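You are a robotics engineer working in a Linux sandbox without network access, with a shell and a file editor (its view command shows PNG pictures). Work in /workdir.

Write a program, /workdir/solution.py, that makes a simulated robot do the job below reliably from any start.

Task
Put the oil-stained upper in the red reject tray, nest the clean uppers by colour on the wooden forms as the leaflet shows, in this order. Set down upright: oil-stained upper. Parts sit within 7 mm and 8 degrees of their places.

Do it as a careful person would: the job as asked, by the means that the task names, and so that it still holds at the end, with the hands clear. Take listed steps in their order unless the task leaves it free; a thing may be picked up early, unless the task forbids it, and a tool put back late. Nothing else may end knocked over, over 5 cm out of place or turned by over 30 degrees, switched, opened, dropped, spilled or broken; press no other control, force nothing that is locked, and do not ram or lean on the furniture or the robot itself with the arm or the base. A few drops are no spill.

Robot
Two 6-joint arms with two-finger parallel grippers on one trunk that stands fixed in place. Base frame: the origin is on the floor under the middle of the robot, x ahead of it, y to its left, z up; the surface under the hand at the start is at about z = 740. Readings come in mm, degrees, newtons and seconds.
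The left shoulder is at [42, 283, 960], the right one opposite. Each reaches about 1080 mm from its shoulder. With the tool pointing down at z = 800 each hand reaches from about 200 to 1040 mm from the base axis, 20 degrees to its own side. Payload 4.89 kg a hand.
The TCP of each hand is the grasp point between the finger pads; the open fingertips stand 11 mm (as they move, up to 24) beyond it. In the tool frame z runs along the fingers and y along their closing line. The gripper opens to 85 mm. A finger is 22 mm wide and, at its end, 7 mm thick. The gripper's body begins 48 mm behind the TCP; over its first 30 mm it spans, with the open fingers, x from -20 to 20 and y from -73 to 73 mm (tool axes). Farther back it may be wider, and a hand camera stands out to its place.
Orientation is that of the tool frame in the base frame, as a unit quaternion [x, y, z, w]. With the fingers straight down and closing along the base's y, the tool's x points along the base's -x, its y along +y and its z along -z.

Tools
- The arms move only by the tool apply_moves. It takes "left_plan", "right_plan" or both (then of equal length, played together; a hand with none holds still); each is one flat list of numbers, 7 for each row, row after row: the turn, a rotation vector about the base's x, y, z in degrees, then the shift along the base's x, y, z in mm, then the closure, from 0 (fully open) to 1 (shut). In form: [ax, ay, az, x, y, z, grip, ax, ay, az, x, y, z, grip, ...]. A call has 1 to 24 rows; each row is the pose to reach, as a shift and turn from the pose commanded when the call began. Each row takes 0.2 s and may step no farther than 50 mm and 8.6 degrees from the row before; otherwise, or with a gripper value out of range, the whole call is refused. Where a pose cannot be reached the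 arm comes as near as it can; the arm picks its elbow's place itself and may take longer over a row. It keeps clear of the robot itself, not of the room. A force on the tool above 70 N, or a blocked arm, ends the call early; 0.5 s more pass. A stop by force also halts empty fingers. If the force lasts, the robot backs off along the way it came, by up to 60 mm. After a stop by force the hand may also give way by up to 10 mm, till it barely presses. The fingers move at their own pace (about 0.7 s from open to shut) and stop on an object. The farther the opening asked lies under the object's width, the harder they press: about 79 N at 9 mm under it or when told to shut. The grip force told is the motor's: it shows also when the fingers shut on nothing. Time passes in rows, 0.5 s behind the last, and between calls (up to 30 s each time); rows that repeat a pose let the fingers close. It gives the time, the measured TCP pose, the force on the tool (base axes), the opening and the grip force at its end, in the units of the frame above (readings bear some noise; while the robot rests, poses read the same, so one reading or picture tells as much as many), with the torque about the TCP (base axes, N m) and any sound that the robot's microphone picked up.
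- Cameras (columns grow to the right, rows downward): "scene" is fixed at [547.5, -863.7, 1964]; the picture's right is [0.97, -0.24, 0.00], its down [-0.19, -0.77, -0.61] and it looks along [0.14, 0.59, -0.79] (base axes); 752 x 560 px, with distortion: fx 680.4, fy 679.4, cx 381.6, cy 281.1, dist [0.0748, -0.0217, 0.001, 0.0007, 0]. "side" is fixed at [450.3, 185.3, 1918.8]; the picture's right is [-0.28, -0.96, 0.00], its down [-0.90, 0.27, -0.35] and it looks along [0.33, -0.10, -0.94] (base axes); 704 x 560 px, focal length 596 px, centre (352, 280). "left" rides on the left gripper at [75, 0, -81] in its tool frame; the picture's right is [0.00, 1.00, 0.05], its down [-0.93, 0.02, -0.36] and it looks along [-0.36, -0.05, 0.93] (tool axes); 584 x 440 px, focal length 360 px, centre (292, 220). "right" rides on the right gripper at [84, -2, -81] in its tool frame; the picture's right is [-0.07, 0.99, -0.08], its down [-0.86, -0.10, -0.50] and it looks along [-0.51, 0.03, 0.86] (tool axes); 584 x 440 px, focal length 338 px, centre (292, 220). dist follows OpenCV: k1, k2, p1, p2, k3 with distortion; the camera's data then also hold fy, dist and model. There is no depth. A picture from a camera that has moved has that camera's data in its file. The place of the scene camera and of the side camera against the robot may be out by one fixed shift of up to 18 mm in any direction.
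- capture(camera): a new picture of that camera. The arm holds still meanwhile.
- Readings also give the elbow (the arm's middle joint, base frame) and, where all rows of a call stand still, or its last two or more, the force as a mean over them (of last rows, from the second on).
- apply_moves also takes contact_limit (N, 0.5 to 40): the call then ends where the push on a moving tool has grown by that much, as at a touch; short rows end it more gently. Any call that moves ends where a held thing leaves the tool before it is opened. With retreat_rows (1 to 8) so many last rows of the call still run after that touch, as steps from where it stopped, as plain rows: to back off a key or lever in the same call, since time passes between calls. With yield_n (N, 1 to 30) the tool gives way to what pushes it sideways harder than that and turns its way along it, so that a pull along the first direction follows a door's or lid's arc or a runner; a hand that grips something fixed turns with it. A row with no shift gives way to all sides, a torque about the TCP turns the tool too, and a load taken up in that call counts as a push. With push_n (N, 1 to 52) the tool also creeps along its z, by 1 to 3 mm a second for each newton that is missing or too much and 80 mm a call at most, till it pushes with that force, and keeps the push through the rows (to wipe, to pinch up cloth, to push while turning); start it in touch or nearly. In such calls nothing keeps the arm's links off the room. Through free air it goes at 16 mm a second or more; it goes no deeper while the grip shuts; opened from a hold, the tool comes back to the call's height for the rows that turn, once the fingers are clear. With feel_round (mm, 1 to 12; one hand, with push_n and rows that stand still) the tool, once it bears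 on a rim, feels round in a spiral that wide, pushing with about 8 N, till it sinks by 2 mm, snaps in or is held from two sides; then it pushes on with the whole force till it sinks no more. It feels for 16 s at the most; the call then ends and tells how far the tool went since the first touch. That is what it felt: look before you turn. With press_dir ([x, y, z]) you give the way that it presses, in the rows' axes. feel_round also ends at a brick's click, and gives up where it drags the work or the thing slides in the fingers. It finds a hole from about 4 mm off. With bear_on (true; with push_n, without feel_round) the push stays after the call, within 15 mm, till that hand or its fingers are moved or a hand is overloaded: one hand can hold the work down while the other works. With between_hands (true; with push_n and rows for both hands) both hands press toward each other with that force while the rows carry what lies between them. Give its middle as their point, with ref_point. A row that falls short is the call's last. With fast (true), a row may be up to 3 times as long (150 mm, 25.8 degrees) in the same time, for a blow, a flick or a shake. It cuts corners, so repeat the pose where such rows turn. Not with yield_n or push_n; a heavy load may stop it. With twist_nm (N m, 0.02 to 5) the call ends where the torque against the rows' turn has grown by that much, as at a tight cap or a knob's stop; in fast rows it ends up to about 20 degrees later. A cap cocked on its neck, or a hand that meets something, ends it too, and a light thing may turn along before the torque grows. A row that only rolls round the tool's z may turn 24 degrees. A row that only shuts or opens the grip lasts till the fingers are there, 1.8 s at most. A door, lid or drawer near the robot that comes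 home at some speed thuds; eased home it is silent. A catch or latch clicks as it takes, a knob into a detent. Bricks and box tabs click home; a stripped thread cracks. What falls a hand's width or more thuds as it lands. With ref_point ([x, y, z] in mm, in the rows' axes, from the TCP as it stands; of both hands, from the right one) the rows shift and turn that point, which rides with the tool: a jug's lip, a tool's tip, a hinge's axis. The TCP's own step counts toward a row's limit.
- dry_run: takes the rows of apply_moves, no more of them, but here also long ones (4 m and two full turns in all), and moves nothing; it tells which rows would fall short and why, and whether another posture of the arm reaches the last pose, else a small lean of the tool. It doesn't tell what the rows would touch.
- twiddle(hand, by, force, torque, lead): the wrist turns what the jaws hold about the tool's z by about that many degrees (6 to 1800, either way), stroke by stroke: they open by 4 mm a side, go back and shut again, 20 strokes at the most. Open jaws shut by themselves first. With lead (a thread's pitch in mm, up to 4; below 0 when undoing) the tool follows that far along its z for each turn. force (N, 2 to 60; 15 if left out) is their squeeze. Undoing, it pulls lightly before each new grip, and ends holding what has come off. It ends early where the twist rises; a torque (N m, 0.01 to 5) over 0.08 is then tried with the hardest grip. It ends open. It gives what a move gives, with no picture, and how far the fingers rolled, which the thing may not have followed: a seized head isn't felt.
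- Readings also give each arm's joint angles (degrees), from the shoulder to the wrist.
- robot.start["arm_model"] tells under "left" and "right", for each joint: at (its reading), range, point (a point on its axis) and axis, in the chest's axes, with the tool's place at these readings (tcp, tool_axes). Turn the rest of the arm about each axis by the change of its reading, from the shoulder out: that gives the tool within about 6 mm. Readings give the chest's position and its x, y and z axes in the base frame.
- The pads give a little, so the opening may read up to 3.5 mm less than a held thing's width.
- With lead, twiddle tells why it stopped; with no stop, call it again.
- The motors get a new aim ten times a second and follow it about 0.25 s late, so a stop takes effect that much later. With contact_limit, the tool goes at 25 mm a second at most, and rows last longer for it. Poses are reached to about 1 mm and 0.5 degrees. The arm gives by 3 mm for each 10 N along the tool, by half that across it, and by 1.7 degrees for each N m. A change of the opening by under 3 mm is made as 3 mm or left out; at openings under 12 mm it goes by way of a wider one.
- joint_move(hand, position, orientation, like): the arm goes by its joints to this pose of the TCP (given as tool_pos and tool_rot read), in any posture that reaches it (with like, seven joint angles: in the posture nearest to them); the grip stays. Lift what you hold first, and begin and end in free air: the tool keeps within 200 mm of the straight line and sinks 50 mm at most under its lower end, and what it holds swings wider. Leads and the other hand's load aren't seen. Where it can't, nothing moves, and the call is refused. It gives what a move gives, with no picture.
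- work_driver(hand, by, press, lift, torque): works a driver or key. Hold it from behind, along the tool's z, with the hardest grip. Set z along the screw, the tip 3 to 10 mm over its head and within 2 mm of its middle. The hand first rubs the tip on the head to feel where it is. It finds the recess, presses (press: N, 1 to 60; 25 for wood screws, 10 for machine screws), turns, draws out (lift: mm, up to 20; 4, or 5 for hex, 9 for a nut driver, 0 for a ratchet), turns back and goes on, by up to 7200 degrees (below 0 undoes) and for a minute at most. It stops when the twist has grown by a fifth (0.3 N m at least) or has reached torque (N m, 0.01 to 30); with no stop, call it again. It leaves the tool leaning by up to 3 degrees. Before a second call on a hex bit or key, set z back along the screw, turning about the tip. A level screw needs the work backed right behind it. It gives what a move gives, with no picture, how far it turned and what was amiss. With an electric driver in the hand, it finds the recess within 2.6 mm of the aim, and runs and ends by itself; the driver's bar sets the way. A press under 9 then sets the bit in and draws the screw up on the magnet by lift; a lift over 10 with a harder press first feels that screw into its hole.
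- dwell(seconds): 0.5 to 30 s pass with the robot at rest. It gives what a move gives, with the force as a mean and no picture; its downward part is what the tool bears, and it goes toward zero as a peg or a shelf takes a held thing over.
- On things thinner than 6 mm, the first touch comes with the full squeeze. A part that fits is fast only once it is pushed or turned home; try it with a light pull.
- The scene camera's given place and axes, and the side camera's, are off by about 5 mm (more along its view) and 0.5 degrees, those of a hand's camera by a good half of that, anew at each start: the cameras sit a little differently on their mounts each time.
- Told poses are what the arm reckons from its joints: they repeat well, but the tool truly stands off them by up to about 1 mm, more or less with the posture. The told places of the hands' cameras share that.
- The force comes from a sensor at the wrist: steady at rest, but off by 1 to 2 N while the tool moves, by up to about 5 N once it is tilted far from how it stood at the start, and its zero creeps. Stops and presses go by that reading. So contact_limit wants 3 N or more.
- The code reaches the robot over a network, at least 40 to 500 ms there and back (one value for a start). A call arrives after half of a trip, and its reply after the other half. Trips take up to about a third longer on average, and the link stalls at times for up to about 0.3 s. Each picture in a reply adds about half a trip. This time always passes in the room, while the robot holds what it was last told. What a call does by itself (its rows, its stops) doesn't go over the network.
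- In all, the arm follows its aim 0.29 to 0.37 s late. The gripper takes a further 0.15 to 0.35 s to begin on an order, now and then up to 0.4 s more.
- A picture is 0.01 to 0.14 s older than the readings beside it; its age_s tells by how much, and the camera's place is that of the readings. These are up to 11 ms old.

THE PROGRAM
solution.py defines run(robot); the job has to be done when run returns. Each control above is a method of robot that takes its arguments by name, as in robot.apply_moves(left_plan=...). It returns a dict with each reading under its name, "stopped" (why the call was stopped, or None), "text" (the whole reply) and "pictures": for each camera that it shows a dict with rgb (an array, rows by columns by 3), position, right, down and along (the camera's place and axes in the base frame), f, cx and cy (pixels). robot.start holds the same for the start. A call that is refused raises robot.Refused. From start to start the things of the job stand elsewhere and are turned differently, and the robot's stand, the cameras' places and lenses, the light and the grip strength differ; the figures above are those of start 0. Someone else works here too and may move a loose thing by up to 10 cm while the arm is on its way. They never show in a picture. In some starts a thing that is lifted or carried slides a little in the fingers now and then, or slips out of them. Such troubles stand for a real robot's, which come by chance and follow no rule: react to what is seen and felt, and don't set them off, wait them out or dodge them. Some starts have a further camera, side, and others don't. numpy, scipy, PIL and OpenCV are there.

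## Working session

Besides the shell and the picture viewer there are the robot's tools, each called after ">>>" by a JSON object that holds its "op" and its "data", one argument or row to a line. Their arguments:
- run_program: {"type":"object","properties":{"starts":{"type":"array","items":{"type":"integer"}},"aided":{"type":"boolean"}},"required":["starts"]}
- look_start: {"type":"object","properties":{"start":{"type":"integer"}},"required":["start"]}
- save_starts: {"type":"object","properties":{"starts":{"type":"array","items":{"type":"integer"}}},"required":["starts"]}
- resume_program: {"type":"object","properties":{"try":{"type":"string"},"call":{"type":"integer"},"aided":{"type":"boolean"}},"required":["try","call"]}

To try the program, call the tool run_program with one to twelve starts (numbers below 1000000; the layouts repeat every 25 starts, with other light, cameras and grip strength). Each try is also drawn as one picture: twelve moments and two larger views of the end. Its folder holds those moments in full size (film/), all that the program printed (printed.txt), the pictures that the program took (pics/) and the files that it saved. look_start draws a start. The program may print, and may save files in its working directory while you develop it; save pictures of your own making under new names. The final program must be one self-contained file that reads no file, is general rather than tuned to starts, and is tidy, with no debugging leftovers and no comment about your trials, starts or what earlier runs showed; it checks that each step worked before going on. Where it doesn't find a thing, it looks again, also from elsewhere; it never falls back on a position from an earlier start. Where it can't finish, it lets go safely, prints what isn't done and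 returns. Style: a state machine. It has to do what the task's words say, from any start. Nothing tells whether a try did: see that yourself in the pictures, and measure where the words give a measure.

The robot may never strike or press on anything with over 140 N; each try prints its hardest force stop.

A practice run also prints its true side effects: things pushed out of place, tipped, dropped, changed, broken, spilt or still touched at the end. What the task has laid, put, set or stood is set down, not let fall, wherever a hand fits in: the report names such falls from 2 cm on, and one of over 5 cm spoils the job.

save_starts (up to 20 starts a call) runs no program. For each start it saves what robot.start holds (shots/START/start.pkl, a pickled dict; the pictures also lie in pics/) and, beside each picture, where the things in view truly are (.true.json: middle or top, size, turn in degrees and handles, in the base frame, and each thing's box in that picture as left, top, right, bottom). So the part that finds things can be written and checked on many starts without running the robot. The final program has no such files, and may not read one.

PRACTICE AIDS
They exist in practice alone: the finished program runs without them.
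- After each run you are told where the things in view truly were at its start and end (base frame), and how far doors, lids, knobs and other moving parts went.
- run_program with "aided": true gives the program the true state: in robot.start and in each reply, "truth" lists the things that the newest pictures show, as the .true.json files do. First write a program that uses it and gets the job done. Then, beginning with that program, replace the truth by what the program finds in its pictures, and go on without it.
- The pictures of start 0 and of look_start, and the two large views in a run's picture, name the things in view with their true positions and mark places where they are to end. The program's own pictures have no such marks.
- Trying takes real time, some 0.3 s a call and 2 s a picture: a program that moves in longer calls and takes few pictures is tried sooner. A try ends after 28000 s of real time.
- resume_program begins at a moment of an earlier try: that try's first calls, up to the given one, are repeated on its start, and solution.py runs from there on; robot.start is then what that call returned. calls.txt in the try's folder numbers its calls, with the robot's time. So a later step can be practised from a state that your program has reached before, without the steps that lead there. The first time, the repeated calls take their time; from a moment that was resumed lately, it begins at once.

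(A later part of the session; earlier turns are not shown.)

```bash
cd /workdir && cat src/a_kin.py src/b_pic.py src/c_shape.py
```

```text
"""Reject the oil-stained shoe upper, then nest the clean ones by colour on their forms.

Lengths are in mm and angles in degrees, in the robot's base frame, unless a name says otherwise.
"""
from dataclasses import dataclass, replace
from functools import lru_cache
from itertools import product

import cv2
import numpy as np
from scipy import ndimage
from scipy.interpolate import CubicSpline, RectBivariateSpline
from scipy.spatial import cKDTree
from scipy.spatial.transform import Rotation

# ------------------------------------------------------------------------------------------------
# Poses and the arms' kinematics
# ------------------------------------------------------------------------------------------------

HANDS = ("left", "right")
OTHER = {"left": "right", "right": "left"}
SIDE = {"left": 1.0, "right": -1.0}
UP = np.array([0.0, 0.0, 1.0])
POINTING_DOWN = np.diag([-1.0, 1.0, -1.0])

SHOULDER = np.array([60.0, -420.0, 960.0])      # of the right arm; the left is its mirror image
UPPER_ARM, FOREARM, WRIST_OFFSET, WRIST_LINK, TOOL_LENGTH = 425.0, 392.0, 134.0, 100.0, 242.0
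JOINT_LOW = np.array([-100.0, -35.0, 9.0, 15.0, 30.0, -170.0])
JOINT_HIGH = np.array([100.0, 105.0, 148.0, 215.0, 150.0, 170.0])


def turn(axis, degrees):
    return Rotation.from_rotvec(np.asarray(axis, float) * degrees, degrees=True).as_matrix()


def turn_z(degrees):
    c, s = np.cos(np.radians(degrees)), np.sin(np.radians(degrees))
    return np.array([[c, -s, 0.0], [s, c, 0.0], [0.0, 0.0, 1.0]])


def wrap(degrees):
    return (degrees + 180.0) % 360.0 - 180.0


def angle_between(rot_a, rot_b):
    return np.degrees(np.arccos(np.clip((np.sum(rot_a * rot_b) - 1) / 2, -1, 1)))


def tool_rot(yaw, lean=0.0):
    """Fingers down, camera looking along yaw; with lean the fingers point that way too."""
    return turn_z(yaw) @ turn((0, -1, 0), lean) @ POINTING_DOWN


@dataclass(frozen=True, eq=False)
class Pose:
    pos: np.ndarray
    rot: np.ndarray

    @staticmethod
    def flat(x, y, z, yaw):
        return Pose(np.array([x, y, z], float), turn_z(yaw))

    def __matmul__(self, other):
        return Pose(self.pos + self.rot @ other.pos, self.rot @ other.rot)

    def inverse(self):
        return Pose(-self.rot.T @ self.pos, self.rot.T)

    def apply(self, points):
        return np.asarray(points) @ self.rot.T + self.pos

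    def local(self, points):
        return (np.asarray(points) - self.pos) @ self.rot

    def shifted(self, shift):
        return Pose(self.pos + shift, self.rot)

    def raised(self, height):
        return self.shifted(height * UP)

    def stood_at(self, height):
        return Pose.flat(*self.pos[:2], height, self.yaw)

    def toward(self, other, share):
        vector = Rotation.from_matrix(other.rot @ self.rot.T).as_rotvec()
        return Pose(self.pos + share * (other.pos - self.pos),
                    Rotation.from_rotvec(share * vector).as_matrix() @ self.rot)

    def distance(self, other):
        return np.linalg.norm(self.pos - other.pos)

    def is_near(self, other, distance, angle):
        return self.distance(other) <= distance and angle_between(self.rot, other.rot) <= angle

    @property
    def yaw(self):
        return np.degrees(np.arctan2(self.rot[1, 0], self.rot[0, 0]))

    @property
    def tilt(self):
        return np.degrees(np.arccos(np.clip(self.rot[2, 2], -1, 1)))


def mirror(hand):
    return np.array([1.0, -SIDE[hand], 1.0])


def shoulder(hand):
    return SHOULDER * mirror(hand)


def solve_joints(hand, tool, slack=0.0):
    """The six joint angles for a tool pose with the elbow up, or None if out of reach."""
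    flip = mirror(hand)
    along, across = tool.rot[:, 2] * flip, tool.rot[:, 0] * flip
    wrist = tool.pos * flip - TOOL_LENGTH * along - SHOULDER
    radius = np.hypot(wrist[0], wrist[1])
    if radius < 1.5 * WRIST_OFFSET:
        return None
    swing = np.arctan2(wrist[1], wrist[0]) - np.arcsin(WRIST_OFFSET / radius)
    out = np.array([np.cos(swing), np.sin(swing), 0.0])
    bend = np.arccos(np.clip(along[1] * out[0] - along[0] * out[1], -1, 1))
    pitch = np.arctan2(-along @ out, -along[2])
    link = out * np.cos(pitch) - UP * np.sin(pitch)
    reach, rise = (wrist - WRIST_LINK * link) @ out, (wrist - WRIST_LINK * link)[2]
    cosine = (reach ** 2 + rise ** 2 - UPPER_ARM ** 2 - FOREARM ** 2) / (2 * UPPER_ARM * FOREARM)
    if abs(cosine) >= 1:
        return None
    elbow = np.arccos(cosine)
    lift = np.arctan2(reach, rise) - np.arctan2(FOREARM * np.sin(elbow), UPPER_ARM + FOREARM * cosine)
    roll = np.arctan2(np.linalg.det([across, link, along]), -link @ across)
    joints = np.degrees([swing, lift, elbow, lift + elbow - pitch, bend, roll])
    return joints if np.all((joints > JOINT_LOW - slack) & (joints < JOINT_HIGH + slack)) else None


def arm_chain(hand, joints):
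    """The tool pose and the arm's corner points, from the elbow to the last wrist joint."""
    swing, lift, elbow, wrist, bend, roll = np.radians(joints)
    out = np.array([np.cos(swing), np.sin(swing), 0.0])
    inward = np.array([-out[1], out[0], 0.0])
    pitch = lift + elbow - wrist
    link = out * np.cos(pitch) - UP * np.sin(pitch)
    along = inward * np.cos(bend) - (UP * np.cos(pitch) + out * np.sin(pitch)) * np.sin(bend)
    across = -link * np.cos(roll) - np.cross(along, link) * np.sin(roll)
    corners = [SHOULDER + UPPER_ARM * (out * np.sin(lift) + UP * np.cos(lift))]
    corners.append(corners[-1] + FOREARM * (out * np.sin(lift + elbow) + UP * np.cos(lift + elbow)))
    corners.append(corners[-1] + WRIST_OFFSET * inward)
    corners.append(corners[-1] + WRIST_LINK * link)
    flip = mirror(hand)
    along, across, corners = along * flip, across * flip, np.array(corners) * flip
    rot = np.column_stack([across, np.cross(along, across), along])
    return Pose(corners[-1] + TOOL_LENGTH * along, rot), corners


def box_corners(xs, ys, zs):
    return np.array([(x, y, z) for x in xs for y in ys for z in zs], float)


def finger_tip(opening):
    return 13.0 + 11.0 * np.sqrt(max(0.0, 1 - (opening / 85.5) ** 2))


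def gripper_boxes(opening):
    """The fingers, their links and the gripper's body as boxes in the tool frame."""
    half, tip = opening / 2, finger_tip(opening)
    boxes = [box_corners((-39, 39), (-46, 46), (-120, -62))]
    for side in (-1, 1):
        boxes.append(box_corners((-13, 13), (side * (half - 2), side * (half + 11)), (tip - 44, tip)))
        boxes.append(box_corners((-16, 16), (side * (half + 2), side * (half + 22)), (tip - 60, tip - 18)))
        boxes.append(np.vstack([
            box_corners((-22, 22), (side * (half - 3), side * (half + 26)), (tip - 44,)),
            box_corners((-22, 22), (side * 4, side * (half / 2 + 54)), (-66,))]))
    return boxes


# ------------------------------------------------------------------------------------------------
# Pictures
# ------------------------------------------------------------------------------------------------

def fill_hull(mask, pixels):
    hull = cv2.convexHull(np.round(np.clip(pixels, -9000, 9000) * 16).astype(np.int32))
    cv2.fillConvexPoly(mask, hull, 1, shift=4)


def grow(mask, pixels):
    kernel = cv2.getStructuringElement(cv2.MORPH_ELLIPSE, (2 * pixels + 1,) * 2)
    return cv2.dilate(mask.astype(np.uint8), kernel) > 0


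class Picture:
    """A hand camera's picture, with colours taken relative to the grey table top.

    mount is the camera's shared, estimated error on its bracket: a shift and a turn in its own axes.
    """

    def __init__(self, data, hand, tool, opening, mount):
        self.hand, self.tool, self.mount = hand, tool, mount
        left, _, right = np.linalg.svd(np.column_stack([data["right"], data["down"], data["along"]]))
        self.told = Pose(np.array(data["position"], float), left @ right)
        self.focal = np.array([data["f"], data.get("fy", data["f"])])
        self.centre = np.array([data["cx"], data["cy"]]) - 0.5
        self.distortion = np.asarray(data.get("dist", ()), float)
        self.update_camera()
        rgb = cv2.GaussianBlur(np.asarray(data["rgb"], np.float32), (0, 0), 0.7)
        self.shape = rgb.shape[:2]
        self.fingers = grow(self.silhouette([tool.apply(b) for b in gripper_boxes(opening)]), 3)
        self.colour = rgb / self._table_colour(rgb)

    def update_camera(self):
        self.camera = self.told @ Pose(self.mount[:3], turn(self.mount[3:], 1.0))

    def _table_colour(self, rgb):
        pixels = rgb[::3, ::3][~self.fingers[::3, ::3]]
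        level = pixels.max(1)
        pale = (pixels.min(1) > 0.76 * level) & (level > 60)
        if pale.sum() < 200:
            return np.full(3, 170, np.float32)
        return np.median(pixels[pale & (level > 0.6 * np.percentile(level[pale], 90))], axis=0)

    def project(self, points):
        local = self.camera.local(points)
        plane = local[..., :2] / np.maximum(local[..., 2:], 5.0)
        if self.distortion.any():
            k1, k2, p1, p2, k3 = self.distortion
            x, y = np.clip(plane[..., 0], -1.3, 1.3), np.clip(plane[..., 1], -1.3, 1.3)
            r2 = x * x + y * y
            radial = r2 * (k1 + r2 * (k2 + r2 * k3))
            plane = plane + np.stack([x * radial + 2 * p1 * x * y + p2 * (r2 + 2 * x * x),
                                      y * radial + 2 * p2 * x * y + p1 * (r2 + 2 * y * y)], -1)
        return plane * self.focal + self.centre

    def silhouette(self, convex_parts):
        mask = np.zeros(self.shape, np.uint8)
        for part in convex_parts:
            if self.camera.local(part)[:, 2].max() > 20:
                fill_hull(mask, self.project(part))
        return mask

    @staticmethod
    def read(image, pixels, outside=0.0):
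        """An image's values at any array of pixel positions."""
        shape = pixels.shape[:-1]
        flat = pixels.reshape(-1, 2).astype(np.float32)
        flat = np.pad(flat, ((0, -len(flat) % 512 + 512 * (len(flat) == 0)), (0, 0))).reshape(-1, 512, 2)
        values = cv2.remap(image.astype(np.float32, copy=False), flat, None, cv2.INTER_LINEAR,
                           borderMode=cv2.BORDER_CONSTANT, borderValue=(outside,) * 4)
        return values.reshape((-1,) + image.shape[2:])[:int(np.prod(shape))].reshape(shape + image.shape[2:])

    def sees(self, pixels, hidden=None):
        hidden = self.fingers if hidden is None else hidden
        return self.read(hidden, pixels, outside=1.0) < 0.01

    def layer(self, name):
        """The mask of one class of colours."""
        red, green, blue = np.moveaxis(self.colour, -1, 0)
        if name == "dark":
            return np.maximum(red, blue) < 0.36
        if name == "warm":
            return (blue < 0.72 * red - 0.04) & (green - blue > 0.25 * (red - blue)) & (green < 1.05 * red)
        if name == "red":
            return (green < 0.6 * red) & (red > 0.4) & (green - blue < 0.25 * (red - blue))
        if name == "table":
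            return (np.abs(red - green) < 0.1 * green) & (np.abs(blue - green) < 0.13 * green) & (green > 0.45)
        raise ValueError(name)


# ------------------------------------------------------------------------------------------------
# The things and their shapes, at nominal size; each frame lies on the floor of its thing
# ------------------------------------------------------------------------------------------------

# An upper, toe toward +x, as rings from the bottom rim to the neck; the radii start at the toe.
RING_HEIGHTS = (0, 8, 16, 24, 32, 40, 48, 56, 66, 76, 84)
RING_CENTRES = (0, -3.6, -7.2, -11.2, -15.6, -20, -25, -30, -31.4, -32.9, -34)
RING_RADII = 0.1 * np.array([
    [732, 681, 581, 516, 492, 471, 464, 504, 584, 678, 730, 696, 602, 526, 480, 459, 475, 510, 566, 681],
    [664, 618, 534, 481, 459, 438, 437, 477, 549, 633, 682, 654, 573, 504, 457, 430, 435, 460, 510, 613],
    [595, 547, 474, 435, 413, 395, 399, 444, 512, 587, 633, 607, 533, 467, 422, 392, 390, 408, 454, 546],
    [528, 474, 406, 374, 355, 344, 356, 401, 467, 539, 585, 556, 486, 424, 379, 349, 344, 358, 399, 482],
    [457, 398, 334, 309, 296, 294, 314, 358, 419, 487, 531, 503, 438, 381, 338, 309, 302, 312, 348, 419],
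    [367, 319, 274, 258, 252, 257, 281, 322, 376, 431, 463, 447, 396, 345, 305, 279, 271, 278, 301, 348],
    [297, 265, 238, 227, 224, 233, 255, 287, 330, 372, 395, 388, 350, 309, 278, 256, 246, 248, 261, 289],
    [246, 234, 226, 217, 213, 219, 235, 256, 285, 314, 328, 327, 304, 277, 257, 243, 234, 231, 233, 244],
    [232, 222, 215, 204, 198, 203, 213, 229, 254, 281, 294, 293, 273, 252, 236, 225, 220, 219, 222, 230],
    [215, 207, 200, 189, 184, 187, 195, 208, 227, 250, 263, 262, 246, 229, 216, 209, 206, 206, 210, 215],
    [206, 198, 188, 177, 173, 175, 181, 191, 205, 224, 239, 238, 226, 212, 202, 197, 194, 196, 201, 206],
])
RADIUS_AT = RectBivariateSpline(RING_HEIGHTS, np.arange(-360, 720, 18), np.tile(RING_RADII, 3))
CENTRE_AT = CubicSpline(RING_HEIGHTS, RING_CENTRES)
NECK = np.array([-35.5, -1.0, 72.0])
NECK_WIDTH, TAB_WIDTH, LEATHER_THICKNESS = 51.0, 10.0, 2.0
NECK_TAPER = 0.42       # the neck's loss of width with height
PULL_TABS = np.array([[(-12.0, 0.0, 82.0), (-15.2, 0.0, 96.7)], [(-57.6, -1.5, 82.0), (-54.6, -1.5, 96.7)]])
UPPER_HEIGHT = 97.0
# As in the leaflet, each upper of a pile sits so much higher and hangs so much more toe down than the last.
NEST_RISE, NEST_FAN = 12.8, 2.4
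NOMINAL_SCALE = 1.04

# The board is made to the uppers' size. It bears two pads, the black one toward -y, and a form on each.
BOARD_HALF = np.array([92.5, 114.5])
BOARD_TOP = 11.5
PAD_HALF = np.array([86.5, 51.0])
PAD_CENTRES = {"black": -57.6, "brown": 57.6}
SEAT_AHEAD = 4.0

# The tray is made to the reject's size.
TRAY_HALF = np.array([105.5, 66.5])
TRAY_HEIGHT = 28.0
TRAY_FLOOR = 4.0

# The leaflet's stand, its front edge on the y axis and its back toward +x.
LEAFLET_HALF_WIDTH = 195.0
LEAFLET_SLOPE = np.array([0.5, 0.0, 0.866])
LEAFLET_LENGTH = 285.0


def upper_skin(heights, angles):
    heights, angles = np.broadcast_arrays(np.asarray(heights, float), angles)
    radii, cos, sin = RADIUS_AT.ev(heights, angles), np.cos(np.radians(angles)), np.sin(np.radians(angles))
    wave = (-5.5 + 0.8 * cos + 5.8 * cos ** 2) * (heights / 84) ** 5
    return np.stack([CENTRE_AT(heights) + radii * cos, radii * sin, heights + wave], -1)


def upper_slices(toe_band):
    """An upper as convex slices and two tabs, without the lowest toe_band mm at the toe."""
    angles = np.arange(-180, 180, 5.0)
    lowest = toe_band * np.clip(1 - ((angles - 3) / 85) ** 2, 0, 1)
    rings = upper_skin(lowest + (84 - lowest) * np.linspace(0, 1, 22)[:, None], angles)
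    tabs = [np.vstack([np.linspace(foot, tip, 6) + (0, y, 0) for y in (-4, 0, 4)]) for foot, tip in PULL_TABS]
    return [rings[i:i + 3 - (i == 20)].reshape(-1, 3) for i in range(0, 21, 2)] + tabs


def as_reject(points):
    """From a clean upper to the reject, which is cut for the other foot."""
    return points @ np.array([[1.0, -0.008, 0.0], [-0.033, -1.0, 0.0], [0.019, 0.0, 1.0]]) + (-3.2, 0.5, 0.0)


def nested(layers, scale, fan=NEST_FAN):
    """The pose of an upper in the frame of the one so many layers below it."""
    droop = turn((0, 1, 0), fan * layers)
    return Pose(scale * (NECK - droop @ NECK + NEST_RISE * layers * UP), droop)


def lattice(xs, ys, step=5.0):
    axes = [np.linspace(low, high, 1 + int(round((high - low) / step))) for low, high in (xs, ys)]
    return np.stack(np.meshgrid(*axes), -1).reshape(-1, 2)


def rectangle(half, height, centre=(0.0, 0.0), corner=1.0):
    """The edge of a level rectangle with round corners, as closely spaced points."""
    bends = [np.column_stack([np.cos(a), np.sin(a)]) for a in np.radians(
        np.linspace(0, 90, 5) + 90 * np.arange(4)[:, None])]
    signs = ((1, 1), (-1, 1), (-1, -1), (1, -1))
    loop = np.vstack([(np.asarray(half) - corner) * sign + corner * bend for sign, bend in zip(signs, bends)])
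    loop = np.vstack([loop, loop[:1]])
    run = np.append(0, np.cumsum(np.linalg.norm(np.diff(loop, axis=0), axis=1)))
    steps = np.arange(0, run[-1], 2.5)
    return np.column_stack([np.interp(steps, run, loop[:, 0]) + centre[0],
                            np.interp(steps, run, loop[:, 1]) + centre[1], np.full(len(steps), height)])


def form_slices():
    """A form, in the frame of the first upper that sits on it."""
    rings = upper_skin(np.linspace(24, 62, 7)[:, None], np.arange(-180, 180, 10.0)) * (0.96, 0.96, 1.0)
    rings[0, :, 2] = 0.0
    return [rings[i:i + 2].reshape(-1, 3) for i in range(6)]


LEAFLET_SHEET = lattice((0, LEAFLET_LENGTH), (-LEAFLET_HALF_WIDTH, LEAFLET_HALF_WIDTH), 10.0) @ np.array(
    [LEAFLET_SLOPE, (0, 1, 0)])
TONES = {"black": "dark", "tray": "red", "brown": "warm", "reject": "warm", "form": "warm", "board": "warm"}
BODIES = {"black": upper_slices(0.0), "brown": upper_slices(0.0), "reject": list(map(as_reject, upper_slices(0.0))),
          "tray": [np.vstack([rectangle(TRAY_HALF - 1, 0.0, corner=7), rectangle(TRAY_HALF, TRAY_HEIGHT, corner=7)])],
          "board": [np.vstack([rectangle(BOARD_HALF, 0.0), rectangle(BOARD_HALF, BOARD_TOP)])], "form": form_slices()}
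# The part of each thing that stands out against the table.
OUTLINES = {**BODIES, "brown": upper_slices(10.8), "reject": list(map(as_reject, upper_slices(10.8))),
            "board": [rectangle(PAD_HALF, BOARD_TOP, (0.0, PAD_CENTRES["black"]), 3.0)]}


@dataclass(eq=False)
class Thing:
    kind: str
    pose: Pose
    scale: float

    @property
    def home(self):
        return "tray" if self.kind == "reject" else self.kind

    @property
    def neck(self):
        return self.place(as_reject(NECK) if self.kind == "reject" else NECK)

    @property
    def middle(self):
        return self.place(UP * UPPER_HEIGHT / 2)

    def at(self, pose):
        return replace(self, pose=pose)

    def place(self, points):
        return self.pose.apply(np.asarray(points) * self.scale)

    def silhouette(self, picture, parts=None):
        return picture.silhouette([self.place(part) for part in parts or BODIES[self.kind]])
```

```bash
cd /workdir && cat src/d_fit.py src/e_find.py
```

```text
# ------------------------------------------------------------------------------------------------
# Fitting shapes to the edges in pictures
# ------------------------------------------------------------------------------------------------

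@dataclass
class Edges:
    """Where the edges in one picture lie against the outline of one thing."""
    gaps: np.ndarray        # from the outline out to the edge, in pixels or from close by in mm; NaN for none
    by_thing: np.ndarray    # the outline's change with the thing's shift, turn and scale
    by_mount: np.ndarray    # the same with the camera's shift and turn

    def weights(self, reach):
        return np.nan_to_num(1 / (1 + (self.gaps / (0.3 * reach)) ** 2))


def outline(thing, picture, hidden):
    """The visible points of a thing's outline, and the outward directions there in the picture."""
    parts = OUTLINES[thing.kind]
    contours = cv2.findContours(thing.silhouette(picture, parts), cv2.RETR_EXTERNAL, cv2.CHAIN_APPROX_NONE)[0]
    contour = max(contours, key=len, default=np.zeros((0, 1, 2)))[:, 0].astype(float)
    if len(contour) < 40:
        return np.zeros((0, 3)), np.zeros((0, 2))
    along = ndimage.gaussian_filter1d(contour, 3.0, axis=0, mode="wrap", order=1)
    along /= np.linalg.norm(along, axis=1, keepdims=True) + 1e-9
    step = max(3, len(contour) // 130)
    contour, along = contour[::step], along[::step]
    normals = along[:, ::-1] * (-1, 1)
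    visible = picture.sees(contour + 4 * normals, hidden) & picture.sees(contour - 2 * normals, hidden)
    contour, along, normals = contour[visible], along[visible], normals[visible]
    points = thing.place(np.vstack(parts))
    pixels = picture.project(points)
    near = cKDTree(pixels).query(contour, 10)[1]
    offsets = pixels[near] - contour[:, None]
    outward = np.einsum("nkd,nd->nk", offsets, normals) - 0.15 * np.abs(np.einsum("nkd,nd->nk", offsets, along))
    return points[near[np.arange(len(near)), outward.argmax(1)]], normals


def unlikeness(colours, kind):
    """A level that is low for the colours of a kind of thing and high for its surroundings."""
    red, green, blue = np.moveaxis(colours, -1, 0)
    return {"black": np.maximum(red, blue), "tray": blue, "board": red}.get(
        kind, np.maximum(blue, 1.3 * (red - 2 * green + blue) / (red + 0.12)))


def find_edges(thing, picture, hidden, reach):
    """Looks as far as reach to both sides of the outline for the step from thing to background."""
    points, normals = outline(thing, picture, hidden)
    if len(points) < 6:
        return None
    pixels = picture.project(points)
    steps = np.arange(-reach - 2, reach + 2.1, 0.5)
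    zoom = max(1.0, picture.focal[0] / picture.camera.local(points)[:, 2].mean())
    lines = pixels[:, None] + zoom * steps[:, None] * normals[:, None]
    levels = unlikeness(picture.read(picture.colour, lines, outside=np.nan), thing.kind)
    rises = np.nan_to_num((levels[:, 6:] - levels[:, :-6]) * (levels[:, :-6] < 0.55))
    rises = ndimage.gaussian_filter1d(rises, 1.0, axis=1) * picture.sees(lines[:, 3:-3], hidden)
    steps = steps[3:-3]
    best = (np.minimum(rises, 0.4) + 0.3 * rises - 0.12 * np.abs(steps) / reach).argmax(1)
    best = np.clip(best, 1, len(steps) - 2)
    before, peak, after = (rises[np.arange(len(best)), best + i] for i in (-1, 0, 1))
    gaps = steps[best] + np.clip(0.25 * (after - before) / np.maximum(2 * peak - before - after, 1e-4), -0.5, 0.5)
    gaps[(peak < 0.12) | (np.abs(gaps) > reach)] = np.nan
    slopes = np.stack([((picture.project(points + 0.1 * axis) - pixels) * normals).sum(1) * 10 / zoom
                       for axis in np.eye(3)], 1)
    arms, camera = points - thing.pose.pos, picture.camera
    by_thing = np.column_stack([slopes, np.radians(np.cross(arms, slopes)), (slopes * arms).sum(1) / thing.scale])
    by_mount = -np.hstack([slopes @ camera.rot, np.radians(np.cross(points - camera.pos, slopes)) @ camera.rot])
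    return Edges(gaps, by_thing, by_mount)


def hidden_by(picture, things):
    mask = picture.silhouette([thing.place(part) for thing in things for part in BODIES[thing.kind]])
    return (grow(mask, 2) | picture.fingers).astype(np.float32)


def confusion(thing, others, picture):
    """Where in a picture the edges of a thing cannot be told: behind others, or before like colours."""
    before, behind, own = [], [], thing.silhouette(picture) > 0
    for other in others:
        beneath = other.kind in ("board", "tray") or np.hypot(*(other.pose.pos - thing.pose.pos)[:2]) < 35
        nearer = picture.camera.distance(other.pose) < picture.camera.distance(thing.pose)
        if thing.kind in ("board", "tray") or nearer and not beneath:
            before.append(other)
        elif other.kind in ("black", "board") or TONES[other.kind] == TONES[thing.kind]:
            behind += map(other.place, (OUTLINES if thing.kind == "black" else BODIES)[other.kind])
    toe_band = ndimage.binary_opening(own & ~(thing.silhouette(picture, OUTLINES[thing.kind]) > 0))
    alike = grow(picture.silhouette(behind), 2) & ~grow(own, 1) & ~grow(toe_band, 5)
    return np.maximum(hidden_by(picture, before), alike)


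def nudge(thing, change):
    thing.pose = Pose(thing.pose.pos + change[:3], turn(change[3:6], 1.0) @ thing.pose.rot)
    thing.scale += change[6]


@dataclass
class Match:
    """How well a fitted outline lies on edges: the share that does, of so many points in view."""
    share: float
    points: int


UNMOVED = (1.0, 1.0, 0.01, 0.01, 0.01, 0.7, 1e-5)
STANDING = (300, 300, 0.01, 0.01, 0.01, 300, 1e-5)
ANY_SIZE = (300, 300, 2.0, 0.01, 0.01, 300, 0.02)
SEATED = (20, 20, 20, 5, 5, 20, 1e-5)
FALLEN = (30, 30, 30, 30, 30, 30, 1e-5)
WIDE, NEAR = (16, 16, 12, 8, 8, 5, 3), (8, 8, 5, 3)


def fit(thing, pictures, masks, freedom=STANDING, reaches=WIDE):
    """Moves a thing onto its edges. freedom tells how far its shift, turn and scale may be off."""
    stiffness = np.diag(1 / np.square(np.asarray(freedom, float)))
    moved, found = np.zeros(7), []
    for reach in reaches:
        found = [find_edges(thing, picture, mask, reach) for picture, mask in zip(pictures, masks)]
        found = [edges for edges in found if edges]
        matrix, pull = stiffness + np.diag([0.05] * 6 + [500]), -stiffness @ moved
        for edges in found:
            weighted = 0.25 * edges.by_thing.T * edges.weights(reach)
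            matrix, pull = matrix + weighted @ edges.by_thing, pull + weighted @ np.nan_to_num(edges.gaps)
        change = np.linalg.solve(matrix, pull)
        nudge(thing, change)
        moved += change
    gaps = np.concatenate([np.abs(edges.gaps) for edges in found] + [[]])
    return Match(float(np.mean(gaps < 2.0)) if len(gaps) else 0.0, len(gaps))


def calibrate(things, pictures, mounts):
    """Fits all standing things at once, with the table's height and the cameras' mounts.

    The board and the clean uppers share one size. Returns the table's height.
    """
    count = 14 + 4 * len(things)
    for reach in (8, 6, 4, 3, 3):
        matrix = np.diag([1e-3, 1.0] + [1 / 3.0 ** 2] * 3 + [1 / 0.3 ** 2] * 3 + [1 / 3.0 ** 2] * 3
                         + [1 / 0.3 ** 2] * 3 + [0.01, 0.01, 0.01, 100.0] * len(things))
        pull = np.zeros(count)
        pull[2:14] = -np.diag(matrix)[2:14] * np.concatenate([mounts[hand] for hand in HANDS])
        columns = []
        for index, thing in enumerate(things):
            own = 14 + 4 * index
            columns.append([own, own + 1, 0, own + 2, own + 3 if thing.home == "tray" else 1])
        for picture in pictures:
            masks = [grow(thing.silhouette(picture), 2) for thing in things]
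            cover = np.sum(masks, axis=0) + picture.fingers
            first = 2 + 6 * HANDS.index(picture.hand)
            for thing, mask, own in zip(things, masks, columns):
                edges = mask.any() and find_edges(thing, picture, (cover > mask).astype(np.float32), reach)
                if edges:
                    rows = np.hstack([edges.by_thing[:, [0, 1, 2, 5, 6]], edges.by_mount])
                    weighted, where = 0.1 * rows.T * edges.weights(reach), own + list(range(first, first + 6))
                    matrix[np.ix_(where, where)] += weighted @ rows
                    pull[where] += weighted @ np.nan_to_num(edges.gaps)
        change = np.linalg.solve(matrix, pull)
        for thing, own in zip(things, columns):
            nudge(thing, np.insert(change[own], 3, (0, 0)))
        for index, hand in enumerate(HANDS):
            mounts[hand] += change[2 + 6 * index:8 + 6 * index]
        for picture in pictures:
            picture.update_camera()
    return things[0].pose.pos[2]


# ------------------------------------------------------------------------------------------------
# Finding things anywhere on the table
# ------------------------------------------------------------------------------------------------

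CELL = 6.0
GRID = np.stack(np.meshgrid(np.arange(270, 1320, CELL), np.arange(-900, 840, CELL), indexing="ij"), -1)
EVERYWHERE = np.ones(GRID.shape[:2], bool)


def cell_of(points):
    index = np.round((np.asarray(points)[..., :2] - GRID[0, 0]) / CELL).astype(int)
    return tuple(np.moveaxis(np.clip(index, 0, np.array(GRID.shape[:2]) - 1), -1, 0))


def cells_around(point, radius):
    return np.linalg.norm(GRID - point[:2], axis=-1) < radius


def votes(pictures, colours, points):
    """For each point, in how many pictures it is in view and in how many it has one of the colours."""
    views, hits = np.zeros((2,) + points.shape[:-1], np.float32)
    for picture in pictures:
        pixels = picture.project(points)
        seen = picture.sees(pixels)
        views += seen
        hits += seen * picture.read(np.any([picture.layer(name) for name in colours], axis=0), pixels)
    return views, hits


def level(height):
    return np.dstack([GRID, np.full(GRID.shape[:2], height)])


def colour_share(pictures, colours, points):
    views, hits = votes(pictures, colours, points)
    return hits / np.maximum(views, 1)


def filled(pictures, colours, points):
    """Near 1 where every picture shows one of the colours, so that no view passes through."""
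    views, hits = votes(pictures, colours, points)
    return np.where(views > 0, 0.2 ** (views - hits), 0.2).astype(np.float32)


def footprint(pose, xs, ys):
    local = pose.local(level(pose.pos[2]))
    return (local[..., 0] > xs[0]) & (local[..., 0] < xs[1]) & (local[..., 1] > ys[0]) & (local[..., 1] < ys[1])


def template_scores(probes, yaws):
    """The score of a template at every yaw and cell; a probe is a map, points on it and a weight."""
    scores = np.zeros((len(yaws),) + GRID.shape[:2], np.float32)
    for image, points, weight in probes:
        size = int(np.linalg.norm(points, axis=1).max() / CELL) + 1
        for score, yaw in zip(scores, yaws):
            kernel = np.zeros((2 * size + 1,) * 2, np.float32)
            cells = np.round(points @ turn_z(yaw)[:2, :2].T / CELL).astype(int) + size
            np.add.at(kernel, tuple(cells.T), weight / len(points))
            score += cv2.filter2D(image, -1, kernel, borderType=cv2.BORDER_CONSTANT)
    return scores


def best_pose(probes, yaws, table, least, region=True):
    scores = template_scores(probes, yaws) * region
    yaw, row, column = np.unravel_index(scores.argmax(), scores.shape)
    log('score', scores.max())
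    return Pose.flat(*GRID[row, column], table, yaws[yaw]) if scores.max() > least else None


def find_board(pictures, table):
    dark, warm = (colour_share(pictures, [name], level(table + BOARD_TOP)) for name in ("dark", "warm"))
    pad = lattice((-50, 86), (-104, -12))
    probes = [(dark, pad[np.hypot((pad[:, 0] - 3) / 60, (pad[:, 1] + 59) / 40) > 1], 1.0),
              (dark, lattice((-90, 90), (0, 112)), -0.5),
              (warm, lattice((-92, 92), (0, 114)), 1.0),
              (warm, lattice((-30, 35), (-78, -38)), 0.5),
              (warm + dark, np.vstack([lattice((x, x + 12), (-110, 110)) for x in (-120, 108)]), -0.7)]
    pose = best_pose(probes, np.arange(-180, 180, 4), table, 1.3)
    return pose and Thing("board", pose, NOMINAL_SCALE)


def find_forms(pictures, board):
    """The two forms by colour. Their heels point to the lettered end of the board."""
    ends = [np.insert(lattice((x - 10, x + 10), (-95, -22), 2.0), 2, BOARD_TOP, axis=1) for x in (-74, 74)]
    letters = [colour_share(pictures, ["table"], board.place(end)).mean() for end in ends]
    toes = 1 if letters[0] > letters[1] else -1
    return {colour: Thing("form", Pose(board.place((toes * SEAT_AHEAD, side, BOARD_TOP)),
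                                       turn_z(board.pose.yaw + 90 * (1 - toes))), board.scale)
            for colour, side in PAD_CENTRES.items()}


def find_tray(pictures, table):
    red = colour_share(pictures, ["red"], level(table + TRAY_HEIGHT / 2))
    probes = [(red, lattice((-108, 108), (-66, 66)), 1.0), (red, rectangle(TRAY_HALF + 22, 0)[:, :2], -1.0)]
    pose = best_pose(probes, np.arange(-90, 90, 4), table, 0.5)
    return pose and Thing("tray", pose, NOMINAL_SCALE)


def find_leaflet(pictures, table, board):
    """The leaflet's stand behind the board, found by the two rows of dark figures on its sheet."""
    probes = []
    for slope, figures, gaps in ((68, (142, 45, -45, -125, -160), (185, 94, 0, -90, -192)),
                                 (190, (142, 45, -45, -140), (188, 94, 0, -93, -188))):
        x, _, z = slope * LEAFLET_SLOPE
        printed = filled(pictures, ["dark", "warm"], level(table + z))
        probes += [(printed, np.vstack([lattice((x - 6, x + 6), (y - 12, y + 12)) for y in figures]), 1.0),
                   (printed, np.vstack([lattice((x - 20, x + 20), (y - 3, y + 3)) for y in gaps]), -1.0)]
    yaw = (board.pose.yaw + 90) % 180 - 90
    behind = footprint(Pose(board.pose.pos, turn_z(yaw)), (100, 350), (-200, 200))
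    return best_pose(probes, [yaw], table, 0.4, behind)


def colour_of(pose, scale, pictures):
    vamp = pose.apply(scale * upper_skin(np.arange(16, 60, 6)[:, None], np.arange(-180, 180, 15)))
    return max(("black", "dark"), ("brown", "warm"), key=lambda pair: votes(pictures, pair[1:], vamp)[1].sum())[0]


def upper_candidates(pictures, table, scale, region):
    """Places in the region where something shaped like a standing upper is, each with likely yaws."""
    angles, probes = np.arange(-180, 180, 10), []
    for height in (12, 30, 50, 72):
        image = filled(pictures, ["dark", "warm"], level(table + scale * height))
        ring = scale * upper_skin(height, angles)[:, :2]
        middle = ring.mean(0)
        outward = (ring - middle) / np.linalg.norm(ring - middle, axis=1, keepdims=True)
        probes += [(image, np.vstack([middle + share * (ring - middle) for share in (0.3, 0.6, 0.75, 0.9)]), 0.25),
                   (image, np.vstack([ring + gap * outward for gap in (10, 16, 24)]), -0.2)]
    yaws = np.arange(-180, 180, 10)
    scores = template_scores(probes, yaws)
    best, found = scores.max(0) * region, []
    while best.max() > 0.3 and len(found) < 20:
        row, column = np.unravel_index(best.argmax(), best.shape)
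        log('cand', GRID[row, column], best.max())
        near = scores[:, max(row - 3, 0):row + 4, max(column - 3, 0):column + 4].max(axis=(1, 2))
        peaks = np.flatnonzero(near == ndimage.maximum_filter1d(near, 7, mode="wrap"))
        found.append([Pose.flat(*GRID[row, column], table, yaws[i]) for i in peaks[np.argsort(-near[peaks])][:3]])
        best[np.linalg.norm(found[-1][0].local(level(table))[..., :2] / (105, 80), axis=-1) < 1] = 0
    return found


def find_uppers(pictures, table, scale, region, others, least_share):
    """The standing uppers in a region of the table that are not among the others."""
    candidates = upper_candidates(pictures, table, scale, region)
    uppers = [Thing(colour_of(poses[0], scale, pictures), poses[0], scale) for poses in candidates]
    for upper, poses in zip(list(uppers), candidates):
        uppers.remove(upper)
        views = [picture for picture in pictures if upper.silhouette(picture).any()]
        masks = [hidden_by(picture, uppers + others) for picture in views]
        trials = [Thing(upper.kind, pose, scale) for pose in poses]
        matches = [fit(trial, views, masks, ANY_SIZE) for trial in trials]
        match, trial = max(zip(matches, trials), key=lambda pair: pair[0].share)
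        log(upper.kind, trial.pose.pos, round(trial.pose.yaw), [(round(m.share, 2), m.points) for m in matches])
        if match.share > least_share and match.points > 40:
            uppers.append(upper.at(trial.pose.stood_at(table)))
    return uppers


def stain_share(upper, pictures, others):
    """The share of an upper's plain leather that looks soaked."""
    heights, angles = np.meshgrid(np.arange(14.0, 45, 2), np.arange(-180.0, 180, 4))
    plain = (heights < 29) | (np.abs(angles) < 45)
    heights, angles = heights[plain], angles[plain]
    skin = upper_skin(heights, angles)
    normals = np.cross(upper_skin(heights, angles + 1) - skin, upper_skin(heights + 1, angles) - skin)
    normals = normals / np.linalg.norm(normals, axis=1, keepdims=True) @ upper.pose.rot.T
    points, views, soaked = upper.place(skin), np.zeros(len(skin)), np.zeros(len(skin))
    for picture in pictures:
        rays, pixels = picture.camera.pos - points, picture.project(points)
        facing = (rays * normals).sum(1) > 0.3 * np.linalg.norm(rays, axis=1)
        neck = picture.silhouette([upper.place(part) for part in BODIES[upper.kind][7:]])
        nearer = [thing for thing in others
                  if picture.camera.distance(thing.pose) < picture.camera.distance(upper.pose) + 40]
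        seen = facing & picture.sees(pixels, np.maximum(hidden_by(picture, nearer), grow(neck, 2)))
        if seen.sum() > 60:
            colours = picture.read(picture.colour, pixels)
            warmth = colours[:, 0] - colours[:, 2]
            views += seen
            soaked += seen & (warmth < 0.45 * np.percentile(warmth[seen], 70)) & (colours[:, 2] < 0.5)
    return np.mean(soaked > 0.6 * views)
```

```bash
cd /workdir && cat build.py rec.py xdrop.py ed.py lg.sh dv.py; ls
```

```text
import sys,glob,re
s=''.join(open(f).read() for f in sorted(glob.glob('/workdir/src/*.py')))
if sys.argv[1]=='final':
    s=''.join(l for l in s.splitlines(True) if not re.match(r'\s*(log\(|if DEBUG)',l))
else:
    s+=''.join('\n\n'+open(f).read() for f in sys.argv[2:])+open('/workdir/rec.py').read()
compile(s,'solution.py','exec');open('/workdir/solution.py','w').write(s);print(len(s.splitlines()),'lines')


# ---- development only: records every call ----
import pickle as _pickle, time as _time, traceback as _tb
DEBUG = True
np.set_printoptions(linewidth=200, suppress=True, precision=2)
def log(*a):
    with open('log.txt', 'a') as f: print(*a, file=f)
def fmt(p): return '%s %s' % (p.pos.round(1), Rotation.from_matrix(p.rot).as_rotvec(degrees=True).round(1))
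def describe(t):
    if t is None: return log('   no plan')
    g = t.grasp.tool; h = round(heading(g)); v = turn_z(-h) @ g.rot[:, 2]; lean = (round(np.degrees(np.arctan2(v[0], -v[2]))), round(np.linalg.norm(g.pos)), "pinch" * t.grasp.pinch)
    log('   plan', t.upper.home, t.upper.pose.pos.round(), round(t.upper.pose.yaw), round(t.upper.pose.tilt), t.hand, h, lean, '->', t.place, t.target.pos.round(), round(t.target.yaw), round(t.target.tilt))
SNAPS = []
def _plain(x):
    if isinstance(x, Pose): return ('Pose', x.pos.copy(), x.rot.copy())
    if isinstance(x, Thing): return ('Thing', x.kind, _plain(x.pose), x.scale, False)
    if isinstance(x, list): return [_plain(v) for v in x]
    if isinstance(x, dict): return {k: _plain(v) for k, v in x.items()}
    return x
def snapshot(job):
    import sys
    t = job.transfer
    SNAPS.append(dict(n=len(REC.calls) - 1, state=sys._getframe(1).f_code.co_name, scene=job.scene and _plain(vars(job.scene)), load=_plain(job.load), trouble=list(job.doubts),
                      mounts={h: m.copy() for h, m in job.arms.mounts.items()}, transfer=t and dict(upper=_plain(t.upper), hand=t.hand, grasp=_plain(t.grasp.tool), target=_plain(t.target), place=t.place)))
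class _Rec:
    def __init__(s, robot):
        s.r = robot; s.start = robot.start; s.Refused = robot.Refused; s.calls = [('start', {}, s._strip(robot.start))]; s.jpg = {}
    @staticmethod
    def _strip(r):
        r = dict(r); r['pictures'] = {k: {a: b for a, b in v.items() if a != 'rgb'} for k, v in r.get('pictures', {}).items()}; return r
    def __getattr__(s, name):
        def call(**kw):
            r = getattr(s.r, name)(**kw); s.calls.append((name, kw, s._strip(r)))
            if name == 'capture': s.jpg[len(s.calls) - 1] = cv2.imencode('.jpg', np.asarray(r['pictures'][kw['camera']]['rgb'])[..., ::-1], [cv2.IMWRITE_JPEG_QUALITY, 97, cv2.IMWRITE_JPEG_SAMPLING_FACTOR, cv2.IMWRITE_JPEG_SAMPLING_FACTOR_444])[1]
            if r.get('stopped') and 'as much as was asked' not in r['stopped']: log('   #%d stopped:' % (len(s.calls) - 1), r['stopped'][:110])
            return r
        return call
_run = run
def run(robot):
    global REC
    REC = _Rec(robot); t0 = _time.time()
    try: _run(REC)
    except BaseException: log(_tb.format_exc()); raise
    finally:
        log('real %.0f s, cpu %.0f s, calls %d, pictures %d' % (_time.time() - t0, _time.process_time(), len(REC.calls), len(REC.jpg)))
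        _pickle.dump(dict(calls=REC.calls, jpg=REC.jpg, snaps=SNAPS), open('rec.pkl', 'wb'))
# practice only: opens the fingers at random places to exercise the recovery
_carry = Job.carry
_X = dict(rng=None, n=0)
def carry(self):
    if _X['rng'] is None: _X['rng'] = np.random.default_rng(int(abs(self.scene.table) * 1e6) % 100000)
    rng, t, scene = _X['rng'], self.transfer, self.scene
    if t.place and self.setbacks == 0 and rng.random() < 0.75:
        hand = t.hand
        self.arms.go(hand, self.arms.tool(hand).raised(HOVER))
        victims = [v for v in scene.things([t.upper]) if v.kind != 'board' and SIDE[hand] * v.pose.pos[1] > -120 and (v.kind != 'tray' or t.place == 'tray') and scene.edge_distance[cell_of(v.pose.pos)] > 120]
        for _ in range(25 * self.holds()):
            v = victims[rng.integers(len(victims))]
            c = v.pose.pos[:2] + rng.normal(0, 40, 2)
            for z in (60, 90, 125, 150, 175, 200):
                pose = Pose.flat(*c, scene.table + z, t.upper.pose.yaw + rng.random() * wrap(t.target.yaw - t.upper.pose.yaw)) @ self.load.pose.inverse()
                ob = Obstacles(scene, [t.upper])
                if ob.gap((pose @ self.load.pose).apply(np.vstack([LOAD_POINTS * k for k in (.3, .6, 1)]) * self.load.scale), 0.0) > 15: break
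            if solve_joints(hand, pose) is not None and find_way(hand, self.arms.tool(hand), pose, ob, self.load):
                if self.travel(hand, pose, [t.upper]):
                    log('  INJECT over', v.kind, z)
                    self.arms.open_to(hand, FULLY_OPEN)
                return self.lost()
    return _carry(self)
Job.carry = carry
def sub(f,a,b):
    f='/workdir/src/'+f;s=open(f).read();assert s.count(a)==1,(f,a,s.count(a));open(f,'w').write(s.replace(a,b))
def between(f,a,b,new):
    f='/workdir/src/'+f;s=open(f).read();assert s.count(a)==1,(f,a,s.count(a));i=s.index(a);j=len(s) if b is None else s.index(b,i+1);open(f,'w').write(s[:i]+new+s[j:])
#!/bin/bash
# compact log: lg.sh RUNDIR [tail]
grep -v -E '^(cand|brown \[|black \[|score|board)|^   (loose|stains|tray M|likely|strongest|costs \[\])|choose$|grasp$|carry$|set_down$|approach$' runs/$1/log.txt | awk '!/fallen/ || ($0 ~ /share=0\.[4-9]/ && $0 !~ /True/)' | sed -E 's/Match\(share=([01]\.[0-9]{1,2})[0-9]*, points=([0-9]+)\)/\1\/\2/; s/ +/ /g' | tail -${2:-40}
import glob,pickle,numpy as np,cv2,json
from mont import mont
DEBUG=False
for f in sorted(glob.glob('/workdir/src/*.py')): exec(compile(open(f).read(),f,'exec'),globals())
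import tr
def load(n,run='012'):
    P=pickle.load(open(f'runs/{run}_start{n}/pics.pkl','rb'));mounts={h:np.zeros(6) for h in HANDS};out=[]
    for p in P:
        h=p['cam']
        if h in HANDS:
            r=p['read'];out.append(Picture(p['pic'],h,Pose(np.array(r[h+'_tool_pos']),Rotation.from_quat(r[h+'_tool_rot']).as_matrix()),r[h+'_grip_width'],mounts[h]));out[-1].rgb=p['pic']['rgb'];out[-1].tag=p['tag'];out[-1].truth=p['truth']
    return out
SETS=[100,101,102,103,104,105,106,107,108,109,110,121]
def true_things(T):
    out=[]
    for t in T:
        if 'upper' in t['name']:
            out.append(Thing('black' if 'black' in t['name'] else 'brown',Pose.flat(*t['centre'][:2],t['foot_top_z'][0],t['yaw']),t['size'][0]/149,'oil' in t['name']))
    return out
def draw(p,things,rgb=None):
    im=np.array(p.rgb if rgb is None else rgb).copy()
    for t in things:
        for parts,col in((BODIES[t.kind],(0,200,255)),(OUTLINES.get(t.kind),(255,0,255) if t.kind=='reject' else (0,255,0))):
            cv2.drawContours(im,cv2.findContours(t.silhouette(p,parts),cv2.RETR_EXTERNAL,cv2.CHAIN_APPROX_NONE)[0],-1,col,1)
    return im
np.set_printoptions(linewidth=200,suppress=True,precision=2)
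def loadcal(n):
    c=pickle.load(open('/tmp/cal.pkl','rb'))[n];P=load(n)
    for p in P:p.mount[:]=c['M'][p.hand];p.update_camera()
    return P,c['z'],[Thing(k,Pose.flat(*p,y),s,st) for k,p,y,s,st in c['U']],Pose.flat(*c['b'][0],c['b'][1])
import os
from PIL import Image
def log(*a):
    if VERB: print('  ',*a)
VERB=False
def calls(d): return pickle.load(open(f'{d}/calls.pkl','rb'))
def pngs(d): return sorted((f for f in glob.glob(f'{d}/pics/*.png') if int(os.path.basename(f).split('_')[0])>0),key=lambda f:int(os.path.basename(f).split('_')[0]))
def load2(d,mounts=None):
    mounts=mounts or {h:np.zeros(6) for h in HANDS};out=[];F=pngs(d)
    for i,(name,kw,r) in enumerate(calls(d)):
        if 'left_tool_pos' in r: rd=r
        if name=='capture' and kw['camera'] in HANDS:
            h=kw['camera'];data=dict(r['pictures'][h]);data['rgb']=np.array(Image.open(F[len(out)]).convert('RGB'))
            p=Picture(data,h,Pose(np.array(rd[h+'_tool_pos']),Rotation.from_quat(rd[h+'_tool_rot']).as_matrix()),rd[h+'_grip_width'],mounts[h]);p.rgb=data['rgb'];p.n=i;out.append(p)
    return out,mounts
NEW=[111,112,113,114,115,116,117,118,119,120,122,123]
def anyload(n):
    if n in NEW:return load2(f'runs/013_start{n}')
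    P=load(n);return P,{'left':P[0].mount,'right':P[5].mount}
def _un(x):
    if isinstance(x,tuple) and x and isinstance(x[0],str) and x[0]=='Pose': return Pose(x[1],x[2])
    if isinstance(x,tuple) and x and isinstance(x[0],str) and x[0]=='Thing': return Thing('reject' if x[4] else x[1],_un(x[2]),x[3])
    if isinstance(x,list): return [_un(v) for v in x]
    if isinstance(x,dict): return {k:_un(v) for k,v in x.items()}
    return x
def fmt(p): return '%s %s' % (p.pos.round(1), Rotation.from_matrix(p.rot).as_rotvec(degrees=True).round(1))
class Run:
    def __init__(s,name):
        s.d=name if os.path.isdir(str(name)) else sorted(glob.glob(f'/workdir/runs/*_start{name}'))[-1]
        r=pickle.load(open(s.d+'/rec.pkl','rb'));s.calls=r['calls'];s.jpg=r['jpg'];s.snaps=r['snaps']
    def snap(s,i):
        x=_un(s.snaps[i])
        if x['scene']: S=Scene(0);vars(S).update(x['scene']);x['scene']=S
        return x
    def reading(s,n):
        while 'left_tool_pos' not in s.calls[n][2]: n-=1
        return s.calls[n][2]
    def tool(s,n,h):
        rd=s.reading(n);return Pose(np.array(rd[h+'_tool_pos']),Rotation.from_quat(rd[h+'_tool_rot']).as_matrix())
    def pic(s,n,mounts=None):
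        mounts=mounts or s.snaps[0]['mounts'];name,kw,r=s.calls[n];h=kw['camera'];data=dict(r['pictures'][h]);data['rgb']=cv2.imdecode(s.jpg[n],1)[...,::-1].copy()
        p=Picture(data,h,s.tool(n,h),s.reading(n)[h+'_grip_width'],mounts[h]);p.rgb=data['rgb'];p.n=n;p.truth=r.get('truth');return p
    def pics(s,a,b,mounts=None): return [s.pic(n,mounts) for n in s.jpg if a<=n<=b]
build.py
cl.py
devlib.py
dv.py
e1.py
e2.py
e3.py
e4.py
e5.py
e6.py
ed.py
ev.py
fitbl.py
fitcl.py
fitrej.py
fitshape.py
fitshape2.py
gs.py
kin.py
lg.sh
mkrej.py
mock.py
mont.py
pics
rec.py
runs
sc
shape.pkl
shots
sl.py
solution.py
src
src_021
start0
t1.py
t10.py
t2.py
t3.py
t4.py
t5.py
t6.py
t7.py
t8.py
t9.py
tr.py
v1.py
w.py
x0.py
x1.py
x2.py
x3.py
xa.py
xb.py
xdrop.py
```

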